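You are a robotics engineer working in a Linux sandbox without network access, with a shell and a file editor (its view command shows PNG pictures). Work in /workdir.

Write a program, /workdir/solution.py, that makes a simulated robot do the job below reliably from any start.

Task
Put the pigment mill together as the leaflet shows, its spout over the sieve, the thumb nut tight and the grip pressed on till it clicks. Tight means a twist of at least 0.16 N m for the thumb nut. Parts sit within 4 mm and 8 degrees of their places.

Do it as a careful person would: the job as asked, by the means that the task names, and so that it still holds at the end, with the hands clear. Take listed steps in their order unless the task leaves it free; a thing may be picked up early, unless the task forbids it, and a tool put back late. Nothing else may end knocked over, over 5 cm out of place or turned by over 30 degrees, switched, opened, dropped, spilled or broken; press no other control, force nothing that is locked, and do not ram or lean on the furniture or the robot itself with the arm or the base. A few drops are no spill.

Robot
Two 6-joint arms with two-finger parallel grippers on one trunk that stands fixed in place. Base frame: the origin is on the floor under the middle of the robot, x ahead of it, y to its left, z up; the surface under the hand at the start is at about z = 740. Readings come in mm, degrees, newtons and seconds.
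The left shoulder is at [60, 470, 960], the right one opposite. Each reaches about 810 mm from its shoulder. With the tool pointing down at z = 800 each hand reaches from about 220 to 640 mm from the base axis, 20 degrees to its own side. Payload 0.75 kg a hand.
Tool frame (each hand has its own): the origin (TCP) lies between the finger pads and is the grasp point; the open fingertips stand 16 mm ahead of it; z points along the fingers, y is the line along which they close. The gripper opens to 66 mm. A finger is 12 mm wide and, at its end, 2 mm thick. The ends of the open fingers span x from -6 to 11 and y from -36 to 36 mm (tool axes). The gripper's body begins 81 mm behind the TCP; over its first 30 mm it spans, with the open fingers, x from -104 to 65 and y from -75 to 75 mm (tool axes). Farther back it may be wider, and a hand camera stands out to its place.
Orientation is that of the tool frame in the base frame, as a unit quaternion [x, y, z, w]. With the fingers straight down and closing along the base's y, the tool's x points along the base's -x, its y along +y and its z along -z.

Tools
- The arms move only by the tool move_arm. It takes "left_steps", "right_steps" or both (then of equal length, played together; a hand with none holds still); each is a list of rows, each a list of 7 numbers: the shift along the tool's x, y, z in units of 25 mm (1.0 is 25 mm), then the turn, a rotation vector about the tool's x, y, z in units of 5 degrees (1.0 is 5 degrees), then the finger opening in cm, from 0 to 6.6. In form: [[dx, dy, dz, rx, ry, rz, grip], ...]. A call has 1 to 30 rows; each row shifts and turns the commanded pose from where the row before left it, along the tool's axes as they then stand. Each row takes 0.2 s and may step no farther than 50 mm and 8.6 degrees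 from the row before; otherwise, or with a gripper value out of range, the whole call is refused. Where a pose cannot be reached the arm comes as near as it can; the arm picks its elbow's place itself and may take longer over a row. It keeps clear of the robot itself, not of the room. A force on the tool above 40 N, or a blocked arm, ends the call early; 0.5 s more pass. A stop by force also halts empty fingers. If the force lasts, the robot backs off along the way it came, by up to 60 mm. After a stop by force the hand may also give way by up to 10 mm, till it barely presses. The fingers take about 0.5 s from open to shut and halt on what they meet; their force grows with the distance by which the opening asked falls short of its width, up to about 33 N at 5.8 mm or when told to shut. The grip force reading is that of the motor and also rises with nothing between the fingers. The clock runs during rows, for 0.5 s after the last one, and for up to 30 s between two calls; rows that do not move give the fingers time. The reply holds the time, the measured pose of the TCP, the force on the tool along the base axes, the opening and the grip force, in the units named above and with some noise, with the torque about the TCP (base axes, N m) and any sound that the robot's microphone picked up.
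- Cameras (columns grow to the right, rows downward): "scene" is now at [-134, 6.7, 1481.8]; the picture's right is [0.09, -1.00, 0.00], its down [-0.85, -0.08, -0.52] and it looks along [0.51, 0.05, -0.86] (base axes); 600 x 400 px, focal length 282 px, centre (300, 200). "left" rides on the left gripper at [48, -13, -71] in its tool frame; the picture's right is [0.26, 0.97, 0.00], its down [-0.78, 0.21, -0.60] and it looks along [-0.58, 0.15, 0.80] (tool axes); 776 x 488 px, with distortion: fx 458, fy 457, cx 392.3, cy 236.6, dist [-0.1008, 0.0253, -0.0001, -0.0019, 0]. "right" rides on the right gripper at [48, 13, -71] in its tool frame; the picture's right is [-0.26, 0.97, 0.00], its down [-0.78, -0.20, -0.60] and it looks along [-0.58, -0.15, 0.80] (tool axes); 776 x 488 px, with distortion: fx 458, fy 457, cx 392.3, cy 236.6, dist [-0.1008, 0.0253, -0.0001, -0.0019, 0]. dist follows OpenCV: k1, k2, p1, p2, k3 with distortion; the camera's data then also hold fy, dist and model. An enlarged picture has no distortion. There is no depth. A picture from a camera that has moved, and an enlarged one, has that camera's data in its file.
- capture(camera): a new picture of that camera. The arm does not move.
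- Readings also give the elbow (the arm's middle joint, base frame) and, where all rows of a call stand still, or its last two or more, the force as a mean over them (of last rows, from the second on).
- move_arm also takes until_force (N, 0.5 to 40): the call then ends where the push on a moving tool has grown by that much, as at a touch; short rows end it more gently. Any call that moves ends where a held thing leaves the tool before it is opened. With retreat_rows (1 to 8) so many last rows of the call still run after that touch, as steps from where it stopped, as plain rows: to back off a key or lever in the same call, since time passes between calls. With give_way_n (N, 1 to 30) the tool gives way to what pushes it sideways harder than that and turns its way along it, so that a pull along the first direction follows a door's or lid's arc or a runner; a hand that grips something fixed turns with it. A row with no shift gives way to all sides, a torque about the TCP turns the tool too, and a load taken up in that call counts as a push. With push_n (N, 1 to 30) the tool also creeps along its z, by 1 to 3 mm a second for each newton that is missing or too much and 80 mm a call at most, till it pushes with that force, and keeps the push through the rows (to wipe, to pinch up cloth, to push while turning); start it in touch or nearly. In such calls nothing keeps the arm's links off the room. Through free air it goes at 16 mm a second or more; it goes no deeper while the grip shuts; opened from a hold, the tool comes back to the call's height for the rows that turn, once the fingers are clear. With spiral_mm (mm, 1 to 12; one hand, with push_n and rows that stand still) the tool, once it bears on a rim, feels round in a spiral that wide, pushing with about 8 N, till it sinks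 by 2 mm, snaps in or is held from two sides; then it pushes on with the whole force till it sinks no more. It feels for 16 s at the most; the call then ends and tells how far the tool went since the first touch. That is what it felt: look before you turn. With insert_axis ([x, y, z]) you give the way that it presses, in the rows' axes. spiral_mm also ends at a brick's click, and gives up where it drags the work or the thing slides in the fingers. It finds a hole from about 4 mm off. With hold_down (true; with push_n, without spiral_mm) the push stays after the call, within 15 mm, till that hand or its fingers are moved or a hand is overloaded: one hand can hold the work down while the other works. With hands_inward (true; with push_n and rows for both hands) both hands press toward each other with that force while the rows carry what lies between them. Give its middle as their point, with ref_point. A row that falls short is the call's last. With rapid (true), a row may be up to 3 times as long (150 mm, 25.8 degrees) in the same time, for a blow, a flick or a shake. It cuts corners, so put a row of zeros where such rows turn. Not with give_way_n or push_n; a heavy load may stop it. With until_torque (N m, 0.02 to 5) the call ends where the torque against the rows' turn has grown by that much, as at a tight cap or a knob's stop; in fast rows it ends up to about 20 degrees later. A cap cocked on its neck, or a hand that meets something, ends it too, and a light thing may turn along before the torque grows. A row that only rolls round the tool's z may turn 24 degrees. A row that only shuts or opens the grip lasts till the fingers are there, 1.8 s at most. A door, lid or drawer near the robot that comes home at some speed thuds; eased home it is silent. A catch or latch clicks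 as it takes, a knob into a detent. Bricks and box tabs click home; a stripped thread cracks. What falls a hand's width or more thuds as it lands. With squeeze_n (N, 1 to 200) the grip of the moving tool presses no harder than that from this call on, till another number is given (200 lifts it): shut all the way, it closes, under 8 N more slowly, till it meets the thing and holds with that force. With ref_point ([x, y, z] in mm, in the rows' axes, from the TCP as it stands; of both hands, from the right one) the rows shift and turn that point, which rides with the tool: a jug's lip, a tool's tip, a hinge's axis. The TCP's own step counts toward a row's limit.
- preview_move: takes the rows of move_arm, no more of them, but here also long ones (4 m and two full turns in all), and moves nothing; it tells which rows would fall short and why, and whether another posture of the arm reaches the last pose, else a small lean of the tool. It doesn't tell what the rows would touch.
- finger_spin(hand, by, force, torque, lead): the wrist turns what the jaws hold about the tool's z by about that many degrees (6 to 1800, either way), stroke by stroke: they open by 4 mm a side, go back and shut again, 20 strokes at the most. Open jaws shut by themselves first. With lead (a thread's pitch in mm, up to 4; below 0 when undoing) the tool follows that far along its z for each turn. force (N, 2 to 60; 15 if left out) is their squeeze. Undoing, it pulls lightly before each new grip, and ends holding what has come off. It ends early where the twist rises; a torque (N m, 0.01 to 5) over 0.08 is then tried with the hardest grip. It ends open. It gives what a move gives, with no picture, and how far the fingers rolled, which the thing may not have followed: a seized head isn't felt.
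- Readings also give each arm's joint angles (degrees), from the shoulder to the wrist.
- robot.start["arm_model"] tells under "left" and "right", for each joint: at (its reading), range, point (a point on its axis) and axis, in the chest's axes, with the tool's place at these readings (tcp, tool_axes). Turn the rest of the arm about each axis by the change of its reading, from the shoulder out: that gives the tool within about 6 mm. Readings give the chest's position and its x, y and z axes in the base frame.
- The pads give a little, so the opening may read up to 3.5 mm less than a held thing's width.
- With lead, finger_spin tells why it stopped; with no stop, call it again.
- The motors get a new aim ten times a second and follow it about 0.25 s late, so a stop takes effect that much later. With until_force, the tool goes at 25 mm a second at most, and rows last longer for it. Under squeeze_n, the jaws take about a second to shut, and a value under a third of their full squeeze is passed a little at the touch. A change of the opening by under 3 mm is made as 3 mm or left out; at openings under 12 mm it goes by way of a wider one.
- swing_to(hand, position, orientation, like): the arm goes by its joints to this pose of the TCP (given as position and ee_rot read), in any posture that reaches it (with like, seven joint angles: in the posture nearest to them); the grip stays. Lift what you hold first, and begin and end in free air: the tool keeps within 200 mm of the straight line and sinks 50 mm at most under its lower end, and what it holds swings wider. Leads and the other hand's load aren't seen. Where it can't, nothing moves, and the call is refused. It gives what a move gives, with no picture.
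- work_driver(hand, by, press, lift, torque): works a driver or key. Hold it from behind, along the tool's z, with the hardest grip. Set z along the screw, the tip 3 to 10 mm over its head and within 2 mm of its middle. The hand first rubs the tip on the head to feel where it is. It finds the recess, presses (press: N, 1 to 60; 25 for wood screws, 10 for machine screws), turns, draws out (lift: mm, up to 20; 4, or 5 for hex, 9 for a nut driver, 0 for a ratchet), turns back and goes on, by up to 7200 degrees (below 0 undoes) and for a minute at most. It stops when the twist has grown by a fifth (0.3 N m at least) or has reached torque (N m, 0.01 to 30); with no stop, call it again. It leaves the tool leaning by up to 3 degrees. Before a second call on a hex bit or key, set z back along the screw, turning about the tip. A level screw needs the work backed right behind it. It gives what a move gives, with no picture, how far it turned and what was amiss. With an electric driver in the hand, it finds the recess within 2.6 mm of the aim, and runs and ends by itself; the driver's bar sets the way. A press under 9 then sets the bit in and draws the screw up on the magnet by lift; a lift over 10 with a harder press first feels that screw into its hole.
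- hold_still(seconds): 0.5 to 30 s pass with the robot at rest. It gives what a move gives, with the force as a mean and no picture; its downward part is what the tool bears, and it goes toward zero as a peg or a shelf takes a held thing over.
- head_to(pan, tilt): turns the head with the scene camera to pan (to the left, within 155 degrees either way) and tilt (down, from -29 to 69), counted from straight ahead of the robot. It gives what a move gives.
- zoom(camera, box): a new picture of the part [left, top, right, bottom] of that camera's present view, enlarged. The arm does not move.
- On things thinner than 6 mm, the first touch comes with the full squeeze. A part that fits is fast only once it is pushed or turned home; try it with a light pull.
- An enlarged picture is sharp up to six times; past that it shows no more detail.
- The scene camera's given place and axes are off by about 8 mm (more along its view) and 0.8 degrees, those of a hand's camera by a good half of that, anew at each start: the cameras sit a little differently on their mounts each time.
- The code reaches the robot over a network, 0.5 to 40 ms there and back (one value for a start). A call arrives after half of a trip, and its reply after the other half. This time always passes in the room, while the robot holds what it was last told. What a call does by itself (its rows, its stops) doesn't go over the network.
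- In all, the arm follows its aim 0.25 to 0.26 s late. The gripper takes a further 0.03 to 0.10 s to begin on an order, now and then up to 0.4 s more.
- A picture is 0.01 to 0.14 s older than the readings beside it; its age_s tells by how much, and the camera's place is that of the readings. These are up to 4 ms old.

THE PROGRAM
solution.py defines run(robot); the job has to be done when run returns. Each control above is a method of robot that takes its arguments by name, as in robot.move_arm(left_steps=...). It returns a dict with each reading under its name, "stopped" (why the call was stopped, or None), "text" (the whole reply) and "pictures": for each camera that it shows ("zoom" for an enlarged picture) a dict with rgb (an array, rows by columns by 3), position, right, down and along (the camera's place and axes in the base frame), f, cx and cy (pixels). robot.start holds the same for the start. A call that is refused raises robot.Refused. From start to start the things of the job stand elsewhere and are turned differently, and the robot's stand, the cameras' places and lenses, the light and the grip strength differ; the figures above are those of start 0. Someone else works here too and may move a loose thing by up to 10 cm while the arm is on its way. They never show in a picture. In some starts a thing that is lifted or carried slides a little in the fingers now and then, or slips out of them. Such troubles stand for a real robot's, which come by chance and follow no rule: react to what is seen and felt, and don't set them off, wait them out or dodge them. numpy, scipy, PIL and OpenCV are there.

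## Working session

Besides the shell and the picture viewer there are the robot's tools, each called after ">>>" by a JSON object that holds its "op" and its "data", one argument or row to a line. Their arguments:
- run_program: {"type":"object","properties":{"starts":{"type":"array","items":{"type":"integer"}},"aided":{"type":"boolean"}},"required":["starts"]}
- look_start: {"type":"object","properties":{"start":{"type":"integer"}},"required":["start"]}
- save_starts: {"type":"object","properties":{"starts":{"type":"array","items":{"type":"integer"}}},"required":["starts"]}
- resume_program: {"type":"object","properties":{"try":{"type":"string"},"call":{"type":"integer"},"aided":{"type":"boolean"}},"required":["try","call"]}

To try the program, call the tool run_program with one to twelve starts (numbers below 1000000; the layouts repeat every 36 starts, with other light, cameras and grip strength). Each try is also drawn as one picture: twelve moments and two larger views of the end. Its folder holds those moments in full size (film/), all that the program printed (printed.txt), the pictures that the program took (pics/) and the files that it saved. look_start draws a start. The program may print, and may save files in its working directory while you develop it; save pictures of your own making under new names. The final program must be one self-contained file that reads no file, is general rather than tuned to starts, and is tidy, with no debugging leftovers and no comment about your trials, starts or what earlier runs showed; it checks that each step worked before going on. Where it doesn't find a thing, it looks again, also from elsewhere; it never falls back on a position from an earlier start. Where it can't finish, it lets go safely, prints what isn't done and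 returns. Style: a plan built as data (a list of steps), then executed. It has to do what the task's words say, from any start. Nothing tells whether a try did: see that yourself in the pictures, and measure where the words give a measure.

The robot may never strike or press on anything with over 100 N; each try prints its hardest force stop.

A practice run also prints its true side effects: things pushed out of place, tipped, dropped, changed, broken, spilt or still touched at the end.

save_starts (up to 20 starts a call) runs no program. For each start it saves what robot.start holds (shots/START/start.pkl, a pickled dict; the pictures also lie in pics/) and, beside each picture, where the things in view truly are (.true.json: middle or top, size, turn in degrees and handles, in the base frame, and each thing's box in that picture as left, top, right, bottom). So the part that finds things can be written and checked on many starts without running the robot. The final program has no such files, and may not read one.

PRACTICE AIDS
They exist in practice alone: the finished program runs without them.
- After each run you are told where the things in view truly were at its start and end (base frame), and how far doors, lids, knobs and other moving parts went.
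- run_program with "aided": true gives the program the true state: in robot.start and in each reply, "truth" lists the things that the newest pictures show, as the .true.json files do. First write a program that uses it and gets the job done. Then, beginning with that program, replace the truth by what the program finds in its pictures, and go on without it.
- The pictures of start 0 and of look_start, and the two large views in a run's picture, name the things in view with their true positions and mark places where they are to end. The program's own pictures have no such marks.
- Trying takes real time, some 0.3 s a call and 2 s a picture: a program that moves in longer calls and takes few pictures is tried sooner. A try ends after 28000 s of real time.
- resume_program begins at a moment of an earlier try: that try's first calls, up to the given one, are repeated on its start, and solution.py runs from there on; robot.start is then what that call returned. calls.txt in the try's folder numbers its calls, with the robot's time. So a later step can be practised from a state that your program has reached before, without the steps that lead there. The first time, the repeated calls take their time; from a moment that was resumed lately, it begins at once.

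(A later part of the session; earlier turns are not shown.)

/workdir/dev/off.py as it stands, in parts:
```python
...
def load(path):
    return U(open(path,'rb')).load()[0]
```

```bash
cd /workdir && cat dev/m.py dev/crop.py; grep -n "measure pan" runs/023_start37/log.txt | cut -c1-300 | head -8; ls runs/023_start37/v | grep pan | head -20; grep -v "#[0-9]* \(measure\|hand\|spot\|calib\)" runs/023_start37/log.txt | sed -n '1,/route pan/p' | cut -c1-260 | grep -v settle | head -80
```

```text
import sys,glob,cv2,numpy as np
# usage: m.py rundir n1 n2 ... [-w width] -> /tmp/m.jpg
a=sys.argv[1:]; w=900
if '-w' in a: i=a.index('-w'); w=int(a[i+1]); del a[i:i+2]
d=glob.glob('/workdir/runs/'+a[0]+'*')[0]; ims=[]
for n in a[1:]:
    p=glob.glob(f'{d}/v/{int(n):03d}_*')[0] if n.isdigit() else glob.glob(f'{d}/{n}*')[0]
    im=cv2.imread(p); im=cv2.resize(im,(w,int(w*488/776)),interpolation=cv2.INTER_AREA); cv2.putText(im,p.split('/')[-1],(5,18),0,.55,(255,255,255),2); ims.append(im)
c=2 if w>650 else 3
while len(ims)%c: ims.append(ims[0]*0)
cv2.imwrite('/tmp/m.jpg',np.vstack([np.hstack(ims[i:i+c]) for i in range(0,len(ims),c)]),[1,88])
import sys,glob,cv2,numpy as np
# crop.py run n1 n2 ... : crops round the green dots
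a=sys.argv[1:]; d=glob.glob('/workdir/runs/'+a[0]+'*')[0]; ims=[]; W,H=640,500
for n in a[1:]:
    p=glob.glob(f'{d}/v/{int(n):03d}_*')[0]; im=cv2.imread(p)
    y,x=np.nonzero((im[...,1]>200)&(im[...,0]<70)&(im[...,2]<70))
    if len(x)<5: x=np.array([0,im.shape[1]]); y=np.array([0,im.shape[0]])
    cx,cy=(x.min()+x.max())/2,(y.min()+y.max())/2; k=min(W/(np.ptp(x)*1.15+30),H/(np.ptp(y)*1.15+30),3)
    im=cv2.warpAffine(im,np.array([[k,0,W/2-k*cx],[0,k,H/2-k*cy]]),(W,H),flags=cv2.INTER_CUBIC); im=(255*(im/255)**.7).astype(np.uint8)
    cv2.putText(im,p.split('/')[-1],(5,18),0,.55,(255,255,255),2); ims.append(im)
while len(ims)%3: ims.append(ims[0]*0)
cv2.imwrite('/tmp/m.jpg',np.vstack([np.hstack(ims[i:i+3]) for i in range(0,len(ims),3)]),[1,90])
111:[172 276s 421] #48 measure pan [0.69 0.79 0.   0.72 0.   0.   0.   0.87] [-3.36 -0.45 -1.25 -0.29 -0.09 -0.27] [-1.09  0.22  0.23  0.06 -0.01 -0.03] [-0.03 -0.06  0.06  0.03 -0.18  0.19]
115:[176 279s 426] #50 measure pan [0.7  0.81 0.   0.73 0.   0.   0.   0.85] [-0.16  0.32 -0.27 -0.14 -0.08 -0.01] [ 0.65 -0.12 -0.18 -0.   -0.07 -0.05] [-0.02  0.01  0.01 -0.1  -0.02 -0.1 ]
118:[179 282s 433] #53 measure pan [0.62 0.71 0.29 0.61 0.   0.7  0.   0.88] [ 0.3  -0.84  1.03  0.21  0.59  0.04] [ 0.65  0.68 -0.66 -0.03 -0.2  -0.23] [-0.25 -0.09  0.98 -0.29 -0.28 -0.1 ]
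122:[183 286s 440] #55 measure pan [0.64 0.68 0.34 0.62 0.   0.7  0.   0.88] [-0.43 -0.31  0.24 -0.2   0.12 -0.01] [-0.54 -0.28  0.4   0.03  0.07  0.22] [-0.04 -0.01  0.12  0.   -0.05  0.09]
125:[186 287s 444] #57 measure pan [0.64 0.67 0.32 0.6  0.   0.7  0.   0.88] [ 0.08 -0.02 -0.36 -0.    0.17  0.  ] [ 0.37  0.04 -0.17  0.01  0.01 -0.  ] [ 0.04  0.03  0.04 -0.06 -0.02  0.06]
136:[196 310s 501] #60 measure pan [0.65 0.71 0.32 0.62 0.   0.67 0.   0.88] [ 0.47  0.62  0.2   0.05 -0.29  0.03] [-0.4   0.3  -0.01  0.04 -0.01 -0.04] [-1.04 -0.42 -0.94  1.23 -0.27 -1.29]
139:[199 313s 509] #63 measure pan [0.65 0.75 0.3  0.64 0.   0.69 0.   0.88] [ 0.55 -0.24 -0.16 -0.05 -0.11  0.06] [ 0.16  0.07 -0.21  0.01 -0.01 -0.01] [ 0.79  0.4   1.01 -1.29 -0.16  0.79]
143:[203 316s 516] #65 measure pan [0.66 0.72 0.28 0.64 0.   0.69 0.   0.88] [-0.25 -0.28 -0.14 -0.04  0.18 -0.02] [-0.09 -0.29  0.15 -0.    0.08  0.11] [ 0.05  0.01  0.04 -0.04 -0.03  0.11]
044_spot_pan.jpg
045_spot_pan.jpg
046_hand_pan.jpg
047_hand_pan.jpg
048_measure_pan.jpg
049_measure_pan.jpg
050_measure_pan.jpg
051_measure_pan.jpg
052_hand_pan.jpg
053_measure_pan.jpg
054_measure_pan.jpg
055_measure_pan.jpg
056_measure_pan.jpg
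057_measure_pan.jpg
058_measure_pan.jpg
059_hand_pan.jpg
060_measure_pan.jpg
061_measure_pan.jpg
062_hand_pan.jpg
063_measure_pan.jpg
[9 13s 16] fit_stand [0.74 0.74 0.74 0.74 0.74 0.63 0.63]
[17 13s 22] fit_stand [0.68 0.68 0.68]
[17 13s 22] #1 stand 0.68
[17 13s 22] stand [574.51  31.03 752.  ] -90.20956425944921 eye [ 0.08  0.   -0.11  0.52  0.32  0.21]
[25 13s 48] find crank 0.7 [ 638.91 -279.56  779.48] 1.0 
[25 13s 58] find pan 0.85 [621.93 311.39 762.56] 0.0 
[25 13s 59] find bed stone 0.76 [513.84 319.83 767.46] 0.0 
[25 13s 60] find runner stone 0.85 [464.42 165.54 768.5 ] 0.0 
[25 13s 62] find sieve 0.9 [ 420.99 -216.72  761.49] 0.0 
[25 13s 63] find cup 0.88 [ 512.55 -344.16  768.4 ] 1.0 
[25 13s 63] find collar 0.8 [713.82 269.8  746.55] 1.0 
[25 13s 64] find thumb nut 0.78 [ 492.94 -159.82  760.19] 1.0 
[25 13s 66] find grip 0.81 [ 411.69 -274.27  765.  ] 85.0 
[25 13s 66] CHECKPOINT 1 25
[32 47s 87] left camera [ 44.48 -15.91 -67.34] [0.92 0.91 0.88 0.94 0.76 0.87]
[34 49s 89] left calibration [ 0.09 -0.02 -0.43  2.35  0.37 -2.57 -0.05  0.09 -0.02  0.04  0.01  0.02  4.38  1.19  0.19 -0.03  0.02 -0.  ] rms [0.01 0.   0.   0.01 0.01 0.01]
[36 52s 93] left calibration [-0.22  0.27 -0.57  2.42  0.13 -2.92  0.14 -0.33 -0.39  0.03  0.08  0.03  1.72  0.23  1.39 -0.08  0.06  0.01] rms [0.01 0.05 0.06 0.03 0.03 0.01]
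[38 55s 97] left calibration [-0.39 -0.25  0.21  2.43 -0.04 -3.12  0.8  -0.52 -1.25  0.11  0.08  0.03  2.87 -3.16  0.3  -0.11  0.04  0.02] rms [0.57 0.1  0.14 0.03 0.06 0.04]
[40 60s 102] left calibration [-0.51 -0.06  0.09  2.41 -0.01 -3.2   1.49 -0.2  -1.9   0.14  0.03  0.03  1.81 -4.89  0.54 -0.11 -0.01  0.02] rms [0.45 0.09 0.12 0.02 0.07 0.05]
[42 63s 105] left calibration [-0.48 -0.05  0.05  2.4  -0.   -3.18  1.41 -0.24 -1.82  0.13  0.03  0.03  1.84 -4.53  0.64 -0.11  0.    0.02] rms [0.43 0.12 0.14 0.03 0.06 0.04]
[44 66s 108] left calibration [-0.4  -0.01  0.    2.41  0.01 -3.09  1.53 -0.66 -1.69  0.12 -0.    0.03  2.67 -3.64  0.67 -0.08 -0.03  0.02] rms [0.46 0.16 0.31 0.03 0.07 0.04]
[46 74s 114] CHECKPOINT 2 46
[53 83s 123] right camera [ 45.02  15.14 -71.1 ] [0.88 0.93 0.93 0.88 0.93 0.64]
[55 84s 126] right calibration [-1.56 -0.63  0.89  2.58  1.92 -1.94  0.05 -0.11 -0.06 -0.05  0.01 -0.02  1.53 -5.66  0.3   0.03  0.02 -0.06] rms [0.   0.01 0.   0.01 0.01 0.01]
[57 87s 130] right calibration [ -0.92  -0.3    0.38   2.22   2.13  -1.23  -0.09  -0.03  -0.25  -0.18  -0.04  -0.01   4.43 -10.55   0.47   0.09   0.06  -0.04] rms [0.04 0.07 0.04 0.01 0.02 0.04]
[59 90s 134] right calibration [ -0.84  -0.08   0.02   2.14   2.18  -1.1    0.69   0.48  -0.78  -0.31   0.01  -0.01   4.88 -11.42   0.53   0.03   0.04  -0.03] rms [0.18 0.11 0.08 0.03 0.03 0.03]
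[61 95s 139] right calibration [ -0.74  -0.29   0.03   2.19   2.27  -0.98   0.37   0.62  -0.86  -0.25   0.05  -0.01   5.87 -12.48  -0.66  -0.03   0.12  -0.03] rms [0.17 0.22 0.07 0.02 0.06 0.02]
[63 99s 143] right calibration [ -0.84  -0.24  -0.     2.16   2.32  -1.09   0.73   0.44  -1.31  -0.2   -0.01  -0.01   5.29 -11.1   -0.2   -0.01   0.19  -0.03] rms [0.12 0.21 0.13 0.09 0.05 0.03]
[65 103s 148] right calibration [ -0.77  -0.2   -0.09   2.14   2.38  -1.03   0.91   0.6   -1.25  -0.16  -0.02  -0.01   5.9  -11.61  -0.35   0.02   0.2   -0.03] rms [0.15 0.3  0.29 0.09 0.05 0.03]
[67 110s 152] CHECKPOINT 3 67
[75 110s 157] route cup 1.0 [(np.float64(1.0), 'right')] [array([ 512.38, -344.09,  751.55]), array([574.19, -57.27, 763.8 ])]
[75 110s 157]  grasp right z [ 0.52 -0.3  -0.8 ] -> [ 0.31  0.53 -0.79] q [ 31.19  33.86 109.94 -68.11  32.57 -63.05] [ 36.17  55.01  62.56  27.17  28.65 135.45]
[77 117s 164]    true [375. -61.  17.] yaw 131 tilt 0 | mine [376.47 -61.95  16.51] yaw 90.2 tilt 0.3
[79 119s 166]    true [375. -61.  17.] yaw 131 tilt 0 | mine [376.55 -62.02  16.74] yaw 90.2 tilt 0.4
[82 124s 171] width 48.3
[87 141s 196] watch 4.63 hidden 0.58 sight [ 0.96 -0.14 -0.24] dist 260.0
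[91 149s 208]  align [ -2.41  -5.12 -11.89  -0.55   0.18  -0.  ] surprise [ 0.24  2.37 -0.67  0.13  0.09  0.05] true [83.  3. 52.] yaw -139 tilt 0 | mine [83.34  2.34 50.94] yaw 179.9 tilt 0.6
[94 151s 213]  align [-0.15  0.23  0.54  0.2   0.09 -0.  ] surprise [ 0.14 -0.2  -0.1  -0.04 -0.01 -0.03] true [88.  0. 39.] yaw -139 tilt 0 | mine [88.47  0.12 38.51] yaw 180.0 tilt 0.2
[95 153s 216]   lower 0.9 [-0.3  -0.65 -0.87 -0.22 -0.02 -0.01]
[97 153s 218] height 0.03407001497168949 (np.float64(1.0434385158184245), np.float64(1.7212735731092985))
[101 158s 226] SEATED cup [ 0.03 -0.24 -0.4   0.03  0.54 -0.  ] true [88.  0. 29.] yaw -139 tilt 0 | mine [88.55  0.18 28.25] yaw 179.9 tilt 0.5
[101 158s 226] CHECKPOINT 4 101
[114 173s 241] confirm grip 0.18 [ 1.07  0.99 -0.3   0.01 -1.27 -1.67]
[114 173s 243] find grip 0.82 [ 410.8  -268.13  765.23] 85.0 
[114 173s 244] route sieve 0.94 [(np.float64(0.94), 'right')] [array([ 421.  , -216.7 ,  751.44]), array([574.19, -57.27, 790.5 ])]
[114 173s 244]  grasp right z [ 0.16 -0.59 -0.79] -> [ 0.31  0.53 -0.79] q [ 51.25  49.1   78.09 -32.82  76.22 -40.34] [ 36.    51.6   64.16  25.92  30.31 136.84]
[116 181s 251]    true [ 248. -153.   10.] yaw 1 tilt 0 | mine [ 248.73 -154.23    9.98] yaw 90.2 tilt 0.7
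[118 182s 254]    true [ 248. -153.   10.] yaw 1 tilt 0 | mine [ 248.87 -154.39    9.91] yaw 90.2 tilt 0.5
[121 187s 258] width 51.0
[125 203s 280] watch 3.04 hidden 0.25 sight [ 0.96 -0.14 -0.24] dist 260.0
[129 210s 292]  align [-0.44 -0.79 -9.24  0.05 -0.24 -0.  ] surprise [ 0.49  2.52 -0.92  0.1   0.11  0.16] true [88.  1. 70.] yaw 135 tilt 0 | mine [88.11  0.93 69.94] yaw -135.0 tilt 0.2
[133 214s 298]  align [ 0.2   1.16  2.2  -0.05  0.23 -0.  ] surprise [-0.04 -0.1  -0.16  0.07 -0.18 -0.02] true [90.  0. 59.] yaw 135 tilt 0 | mine [90.03  0.27 58.55] yaw -135.3 tilt 0.1
[134 216s 300]   lower 2.6 [ 2.13  1.19  4.08  0.34 -0.54  0.18]
[135 220s 309]   stirred [ 2.06  0.65  4.15  0.13 -0.56 -0.02]
[136 221s 311]   lower 2.2 [ 2.23  1.26  4.24  0.43 -0.63 -0.21]
[137 226s 319]   stirred [ 0.59 -1.26  3.1   0.39 -0.12 -0.37]
[138 227s 321]   lower -0.2 [ 0.92 -0.5   2.44  0.21 -0.28  0.18]
[139 228s 322]   lower -2.2 [ 2.23  0.99  3.31  0.45 -0.56 -0.03]
[141 228s 325] height 1.0966376724294378 (np.float64(1.9665953174924844), np.float64(0.9737167323170494))
[145 232s 333] SEATED sieve [ 1.8   0.99  0.02  0.49  0.23 -0.  ] true [87.  2. 49.] yaw 135 tilt 0 | mine [87.39  1.84 48.57] yaw -135.2 tilt 0.5
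[145 232s 333] CHECKPOINT 5 145
[158 247s 349] route pan 5.09 [(np.float64(5.09), 'left')] [array([621.9 , 311.39, 751.36]), array([574.51,  31.03, 822.3 ])]
```

```bash
cd /workdir && python3 dev/m.py 023_start37 48 49 57 58
```

```text
(no output)
```

View /tmp/m.jpg

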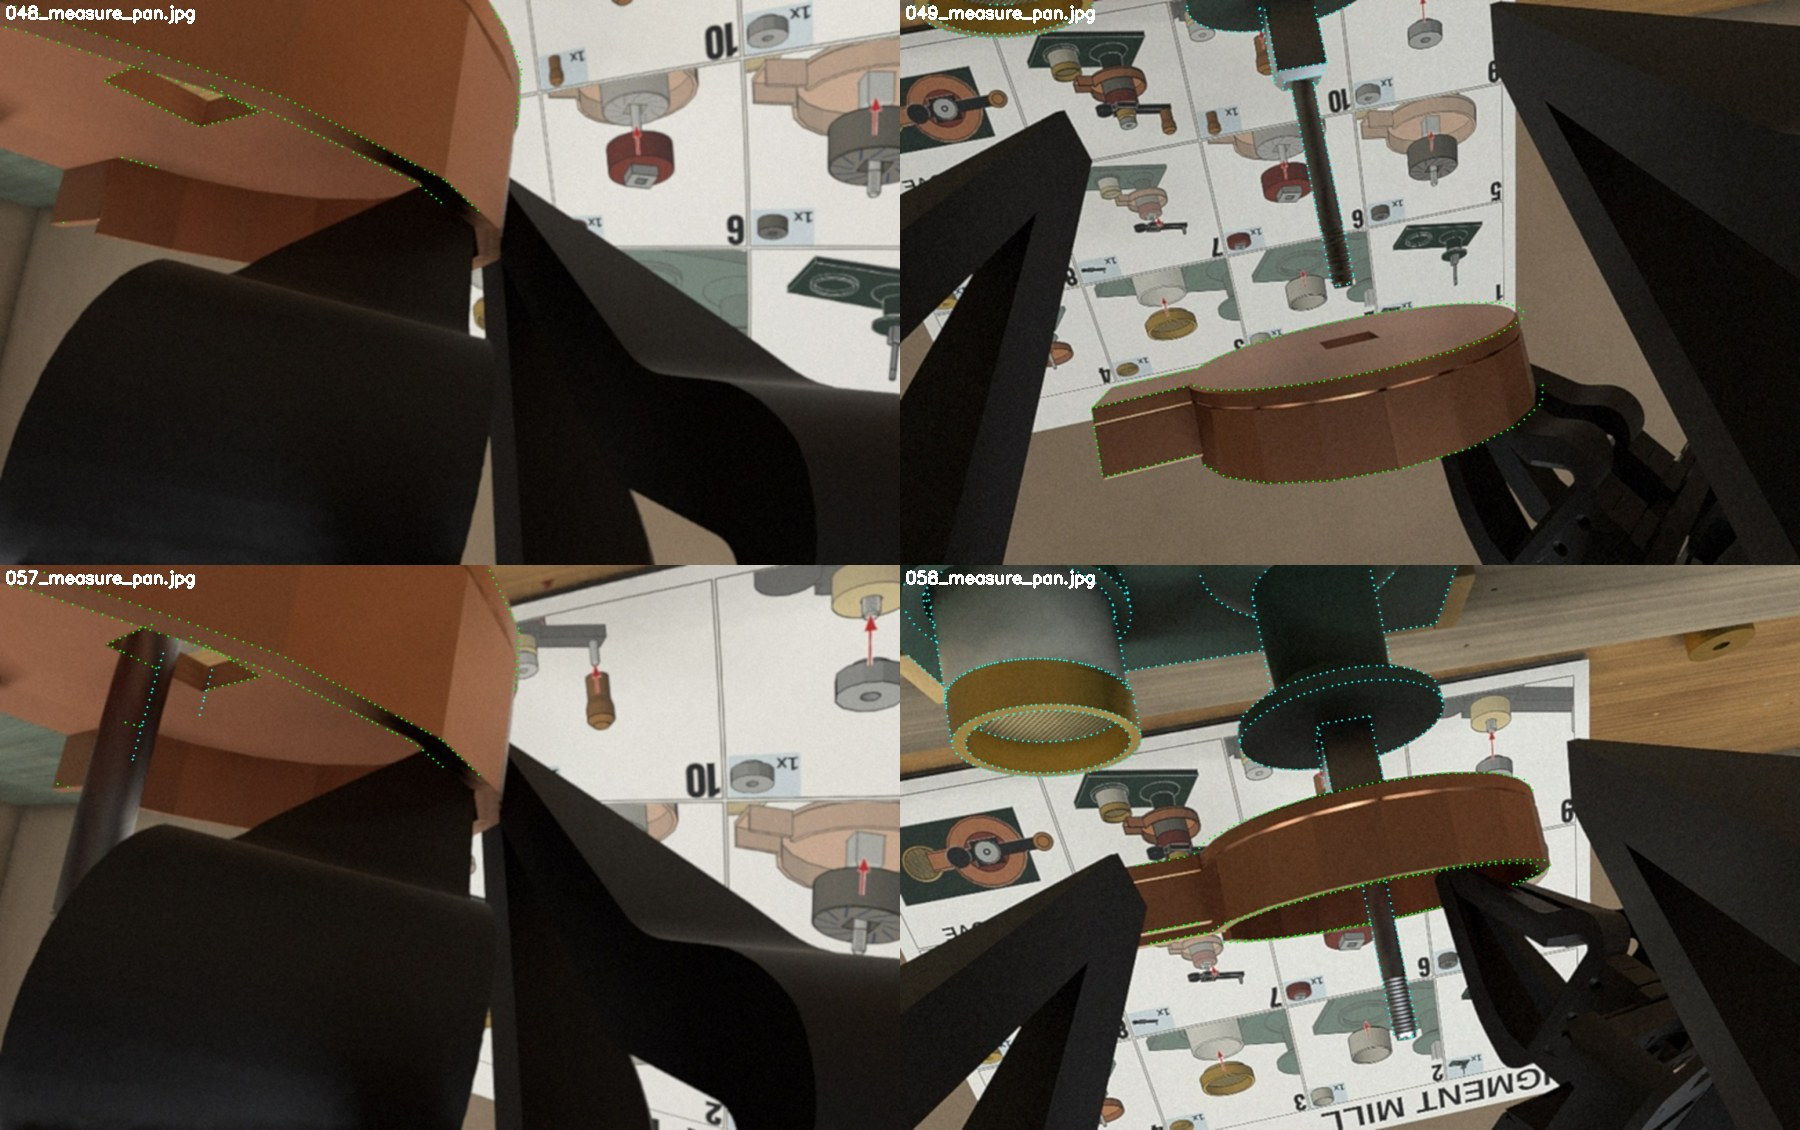

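```bash
cd /workdir && python3 - <<'E'
import json,glob
f=sorted(glob.glob('shots/1/*/*scene*.true.json')+glob.glob('shots/1/*scene*.true.json'))[0]
for t in json.load(open(f)): print({k:v for k,v in t.items() if k not in('box',)})
E
cat dev/ds.py dev/off.py; for r in 37 38 40 42; do grep -A200 "route pan" runs/023_start$r/log.txt | grep "true" | head -6 | cut -c1-250; done
```

```text
exec(open('/workdir/dev/off.py').read())
from scipy.spatial import cKDTree
def mkview(s,frame=None):
    rgb,f,c,d=s['view']
    return View(dict(rgb=rgb,f=f[0],fy=f[1],cx=c[0]+.5,cy=c[1]+.5,dist=d),frame or Frame(s['cam']))
FS={s:finger_shape(s) for s in(-1,1)}
def arm_bodies(s):
    out=[]
    for side,T,w in s['arms']:
        sh=Shape()
        for b in hand_boxes(side): sh.solid(box(*b))
        t=Frame(T,shape=sh); out+=[t]+[Frame(shift(y=k*w/2),t,FS[k]) for k in(-1,1)]
    return out
def crop(view,body,things=(),dots=True,W=600,H=460,gamma=.7,others=()):
    px=outline(view,body,things,spacing=3,most=900)[1]
    allp=view.pixels(apply(body.world,body.shape.corners)); lo,hi=np.clip(allp.min(0),0,view.size),np.clip(allp.max(0),0,view.size)
    c=(lo+hi)/2; k=min(W/((hi-lo)[0]*1.1+10),H/((hi-lo)[1]*1.1+10))
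    M=np.array([[k,0,W/2-k*c[0]],[0,k,H/2-k*c[1]]])
    im=cv2.warpAffine(np.ascontiguousarray(view.rgb),M,(W,H),flags=cv2.INTER_CUBIC); im=(255*(im/255)**gamma).astype(np.uint8)
    if dots:
        for b,col in [(body,(0,255,0))]+[(o,(0,255,255)) for o in others]:
            for p in outline(view,b,things,spacing=12/k,most=900)[1]@M[:,:2].T+M[:,2]: cv2.circle(im,tuple(np.round(p*8).astype(int).tolist()),9,col,-1,cv2.LINE_AA,3)
    return im
def sheet(ims,c=3,path='/tmp/m.jpg'):
    ims=list(ims)
    while len(ims)%c: ims.append(ims[0]*0)
    cv2.imwrite(path,np.vstack([np.hstack(ims[i:i+c]) for i in range(0,len(ims),c)])[...,::-1],[1,90])
def bundle(items,spreads,P,free,reaches=(6,4,3,2,2),sig=2.0,most=500,spacing=4):
    """items: (view, body, others); bodies may have .make(P)->Shape"""
    loose=list(spreads); n=6*len(loose); m=len(free); P0=dict(P); exp=[f.T for f in loose]; index={id(f):i for i,f in enumerate(loose)}
    stiff=np.r_[np.concatenate([np.repeat(s,6//len(s)) for s in spreads.values()]),np.full(m,sig)]**-2.
    for reach in reaches:
        cache={}
        def shp(mk,k=None):
            if (mk,k) not in cache: cache[mk,k]=mk(P if k is None else {**P,k:P[k]+0.1})
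            return cache[mk,k]
        for v,b,o in items:
            for x in [b,*o]:
                if hasattr(x,'make'): x.shape=shp(x.make)
        terms=[]
        for v,b,o in items:
            own,px,nm,w=outline(v,b,o,spacing,most)
            if len(own)<4: terms.append(None); continue
            pts=apply(b.world,own)
            slope=np.stack([((v.pixels(pts+0.01*d)-px)*nm).sum(1) for d in np.eye(3)],1)*100
            idx=[];cols=[]
            for f in set(b.chain()+v.frame.chain()):
                sg=(f in b.chain())-(f in v.frame.chain())
                if sg and id(f) in index:
                    i=index[id(f)]; ax=np.eye(3) if f.parent is None else f.parent.world[:3,:3]
                    cols.append(sg*np.c_[slope@ax,np.radians(np.cross(pts-f.world[:3,3],slope))@ax]); idx+=range(6*i,6*i+6)
            if hasattr(b,'make'):
                eye=apply(inv(b.world),v.frame.world[:3,3])
                E0,T0,_=b.shape.edges(eye); t0=T0[cKDTree(E0).query(own)[1]]
                for j,k in enumerate(free):
                    E,T,_=shp(b.make,k).edges(eye)
                    if E.shape==E0.shape and np.allclose(E,E0): continue
                    dd,ii=cKDTree(np.c_[E,T*3]).query(np.c_[own,t0*3])
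                    d=E[ii]-own; tt=T[ii]+t0; tt/=norm(tt,axis=1)[:,None]; d-=tt*(d*tt).sum(1)[:,None]
                    d=np.where((dd<0.6)[:,None],d,0)
                    cols.append(((d@b.world[:3,:3].T)*slope).sum(1)[:,None]/0.1); idx.append(n+j)
            terms.append((np.array(idx),np.hstack(cols),w,*edge_peaks(v,px,nm,reach)) if cols else None)
        drift=np.r_[np.concatenate([gap(T,f.T) for T,f in zip(exp,loose)]),[P[k]-P0[k] for k in free]]
        step=np.zeros(n+m)
        for width in np.geomspace(0.6*reach,max(0.2*reach,0.55),7):
            H,g,sc=np.diag(stiff),-stiff*drift,[]
            for t in terms:
                if t is None: sc.append(np.nan); continue
                idx,J,w,pl,st=t
                miss=pl-(J@step[idx])[:,None]; pull=st**2*np.exp(-.5*(miss/width)**2)
                tr=w[:,None]*pull/(pull.sum(1,keepdims=True)+.15)/(1+width**2)
                H[np.ix_(idx,idx)]+=J.T@(J*tr.sum(1)[:,None]); g[idx]+=J.T@(tr*pl).sum(1)
                sc.append((st*np.exp(-.5*miss**2)).max(1)@w/w.sum())
            step=np.linalg.solve(H,g)
        sd=np.sqrt(np.diag(inv(H)))
        for i,f in enumerate(loose): f.T=nudge(f.T,step[6*i:6*i+6])
        for j,k in enumerate(free): P[k]+=step[n+j]
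    print('score',np.nanmean(sc).round(3),' '.join(f'{k}={P[k]:.2f}({sd[n+j]:.2f})' for j,k in enumerate(free)))
    for v,b,o in items:
        if hasattr(b,'make'): b.shape=b.make(P)
    return np.array(sc)
import glob,sys
exec(''.join(open(f).read() for f in sorted(glob.glob('/workdir/src/*.py')))+open('/workdir/dev/hooks.py').read())
DEV['log']=sys.stdout
class Fake:
    start=None
DEV['robot']=Fake()
def load(path):
    return U(open(path,'rb')).load()[0]
[160 253s 367]    true [-267.   45.   11.] yaw 0 tilt 0 | mine [-268.3    44.1    12.81] yaw 0.6 tilt 0.3
[162 255s 390]    true [-267.   45.   11.] yaw 0 tilt 0 | mine [-268.2    43.86   12.87] yaw 0.2 tilt 0.4
[172 276s 421]  align [ 2.18  1.08 -7.24  0.28  0.74  0.62] surprise [-3.5  -0.49 -1.13 -0.33 -0.3  -0.43] true [ 14.   3. 195.] yaw 0 tilt 1 | mine [ 13.88  -2.46 195.5 ] yaw -0.6 tilt 0.8
[176 279s 426]  align [-0.41 -1.   -0.18  0.18  0.23 -0.07] surprise [-0.11  0.26 -0.21 -0.15 -0.09  0.13] true [ 12.   6. 188.] yaw 0 tilt 0 | mine [ 11.82   0.38 188.42] yaw 0.1 tilt 0.3
[179 282s 433]  align [ 1.26  2.83 -2.83 -0.13  0.02  0.09] surprise [ 0.68 -1.42  0.69  0.11  0.29  0.31] true [ 14.   4. 118.] yaw 0 tilt 0 | mine [ 15.71  -1.27 119.  ] yaw -0.1 tilt 0.1
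[183 286s 440]  align [ 0.47 -1.32  1.77 -0.24 -0.1   0.14] surprise [-0.41 -0.46  0.37 -0.19  0.04 -0.08] true [ 10.   5. 113.] yaw 0 tilt 0 | mine [ 11.58  -0.49 114.37] yaw -0.1 tilt 0.3
[154 257s 349]    true [-333.   77.   11.] yaw -112 tilt 0 | mine [-332.61   77.29   12.7 ] yaw -111.9 tilt 0.3
[156 258s 351]    true [-333.   77.   11.] yaw -112 tilt 0 | mine [-332.64   77.32   12.57] yaw -111.9 tilt 0.1
[170 284s 428]    true [-158.   19.   11.] yaw -30 tilt 0 | mine [-158.91   20.1    12.5 ] yaw -29.7 tilt 0.2
[172 286s 431]    true [-158.   19.   11.] yaw -30 tilt 0 | mine [-158.78   19.8    12.59] yaw -29.8 tilt 0.4
[180 302s 454]  align [ 2.15  3.44 -8.13 -0.31 -0.23 -0.15] surprise [-1.18 -2.4  -0.34  0.37  0.24  0.12] true [ 15.  -1. 196.] yaw 0 tilt 0 | mine [ 16.35  -2.07 196.27] yaw 0.1 tilt 0.4
[184 305s 459]  align [-0.66  0.15 -2.37  0.06  0.1  -0.04] surprise [-0.03  0.32 -0.1   0.02 -0.09  0.04] true [ 12.   2. 190.] yaw 0 tilt 0 | mine [ 12.99   0.65 190.59] yaw 0.0 tilt 0.1
[173 245s 348]    true [-297.  126.   11.] yaw -81 tilt 10 | mine [-297.5   126.76   12.05] yaw -81.1 tilt 10.0
[175 247s 351]    true [-297.  126.   11.] yaw -81 tilt 10 | mine [-297.55  126.82   12.03] yaw -80.6 tilt 10.1
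[184 267s 383]  align [ 2.16 -2.45 -2.14 -0.5  -0.46 -0.14] surprise [ 0.66 -0.35 -1.74 -0.08 -0.3   0.25] true [ 10.  -2. 190.] yaw 0 tilt 1 | mine [ 10.48  -2.02 190.22] yaw 0.1 tilt 0.7
[187 270s 387]  align [0.64 0.17 0.33 0.09 0.02 0.13] surprise [ 0.12  0.26 -0.16  0.03 -0.06 -0.04] true [ 12.  -1. 188.] yaw 0 tilt 0 | mine [ 13.    -0.67 187.89] yaw -0.1 tilt 0.1
[190 273s 394]  align [ 0.65  0.07 -1.25 -0.31 -0.11  0.59] surprise [-0.26  1.21  0.29  0.44  0.   -0.29] true [ 13.  -1. 117.] yaw 0 tilt 0 | mine [ 12.97  -0.76 117.38] yaw -0.6 tilt 0.3
[200 284s 412] SEATED pan [ 0.07 -0.69  0.33  0.01  0.    0.06] true [13.  0. 81.] yaw 1 tilt 0 | mine [13.54  0.08 81.83] yaw 0.1 tilt 0.0
[192 242s 353]    true [-285.  100.   11.] yaw -12 tilt 0 | mine [-285.65   99.08   12.9 ] yaw -11.5 tilt 0.5
[194 244s 400]    true [-285.  100.   11.] yaw -12 tilt 0 | mine [-285.42   98.94   12.61] yaw -11.5 tilt 0.3
[205 274s 497]  align [ 1.21  1.1  -9.31  0.74  0.47  0.28] surprise [-2.13 -0.27 -1.28 -0.78 -0.12 -0.23] true [ 13.   2. 198.] yaw 0 tilt 1 | mine [ 13.81  -1.36 197.67] yaw -0.3 tilt 0.9
[208 276s 501]  align [ 1.52  0.77 -1.82 -0.15  0.06  0.19] surprise [-1.41 -0.42  0.29  0.05  0.05  0.1 ] true [ 13.   3. 190.] yaw 0 tilt 0 | mine [ 13.66  -1.57 189.99] yaw -0.2 tilt 0.2
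[211 280s 509]  align [ 4.96  1.19 -5.53 -0.08 -0.94 -0.53] surprise [-4.62 -0.33  2.11  0.1   0.94  0.59] true [ 13.   5. 120.] yaw 0 tilt 0 | mine [ 14.07  -4.65 121.71] yaw 0.5 tilt 0.9
[215 283s 517]  align [ 4.9   2.61  0.84 -0.14 -0.51  0.58] surprise [-0.49  0.25  0.2   0.05  0.14 -0.22] true [ 14.   4. 113.] yaw -1 tilt 0 | mine [ 15.5   -4.92 115.33] yaw -0.6 tilt 0.5Traceback (most recent call last):
  File "<stdin>", line 3, in <module>
AttributeError: 'str' object has no attribute 'items'
```

```bash
cd /workdir && ls shots/1 shots/1/* | head -20; python3 - <<'E'
import json,glob
for s in (1,13,15):
  f=sorted(glob.glob(f'shots/{s}/**/*scene*.true.json',recursive=True))[0]
  d=json.load(open(f))
  d=d if isinstance(d,list) else [v for v in d.values() if isinstance(v,list)][0]
  for t in d: print({k:v for k,v in t.items() if k not in('box',)})
  break
E
```

```text
shots/1/start.pkl

shots/1:
pics
start.pkl

shots/1/pics:
000_left.json
000_left.png
000_left.true.json
000_right.json
000_right.png
000_right.true.json
000_scene.json
000_scene.png
000_scene.true.json
{'name': 'china cup', 'centre': [513.0, -335.0, 769.0], 'size': [50.0, 50.0, 34.0], 'yaw': 41.0, 'tilt': 0, 'foot_top_z': [752.0, 786.0]}
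{'name': 'brass sieve', 'centre': [421.0, -208.0, 762.0], 'size': [52.0, 52.0, 20.0], 'yaw': -89.0, 'tilt': 0, 'foot_top_z': [752.0, 772.0]}
{'name': 'copper pan', 'centre': [619.0, 307.0, 763.0], 'size': [130.0, 104.0, 23.0], 'yaw': -90.0, 'tilt': 0, 'foot_top_z': [752.0, 775.0]}
{'name': 'grey bed stone', 'centre': [511.0, 328.0, 768.0], 'size': [57.0, 57.0, 32.0], 'yaw': 132.0, 'tilt': 0, 'foot_top_z': [752.0, 784.0]}
{'name': 'red runner stone', 'centre': [463.0, 174.0, 769.0], 'size': [58.0, 55.0, 34.0], 'yaw': 55.0, 'tilt': 0, 'foot_top_z': [752.0, 786.0]}
{'name': 'crank arm', 'centre': [639.0, -253.0, 780.0], 'size': [143.0, 38.0, 36.0], 'yaw': -90.0, 'tilt': 0, 'foot_top_z': [762.0, 798.0]}
{'name': 'brass collar', 'centre': [712.0, 279.0, 747.0], 'size': [34.0, 32.0, 14.0], 'yaw': 80.0, 'tilt': 0, 'foot_top_z': [740.0, 754.0]}
{'name': 'thumb nut', 'centre': [493.0, -151.0, 760.0], 'size': [32.0, 30.0, 17.0], 'yaw': 60.0, 'tilt': 0, 'foot_top_z': [752.0, 769.0]}
{'name': 'wooden grip', 'centre': [412.0, -266.0, 765.0], 'size': [27.0, 27.0, 50.0], 'yaw': 8.0, 'tilt': 86, 'foot_top_z': [749.0, 780.0]}
{'name': 'mill work board', 'centre': [544.0, 5.0, 751.0], 'size': [800.0, 300.0, 22.0], 'yaw': -90.0, 'tilt': 0, 'foot_top_z': [740.0, 762.0]}
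{'name': 'mill stand', 'centre': [574.0, 0.0, 835.0], 'size': [190.0, 110.0, 167.0], 'yaw': -90.0, 'tilt': 0, 'foot_top_z': [752.0, 919.0]}
```

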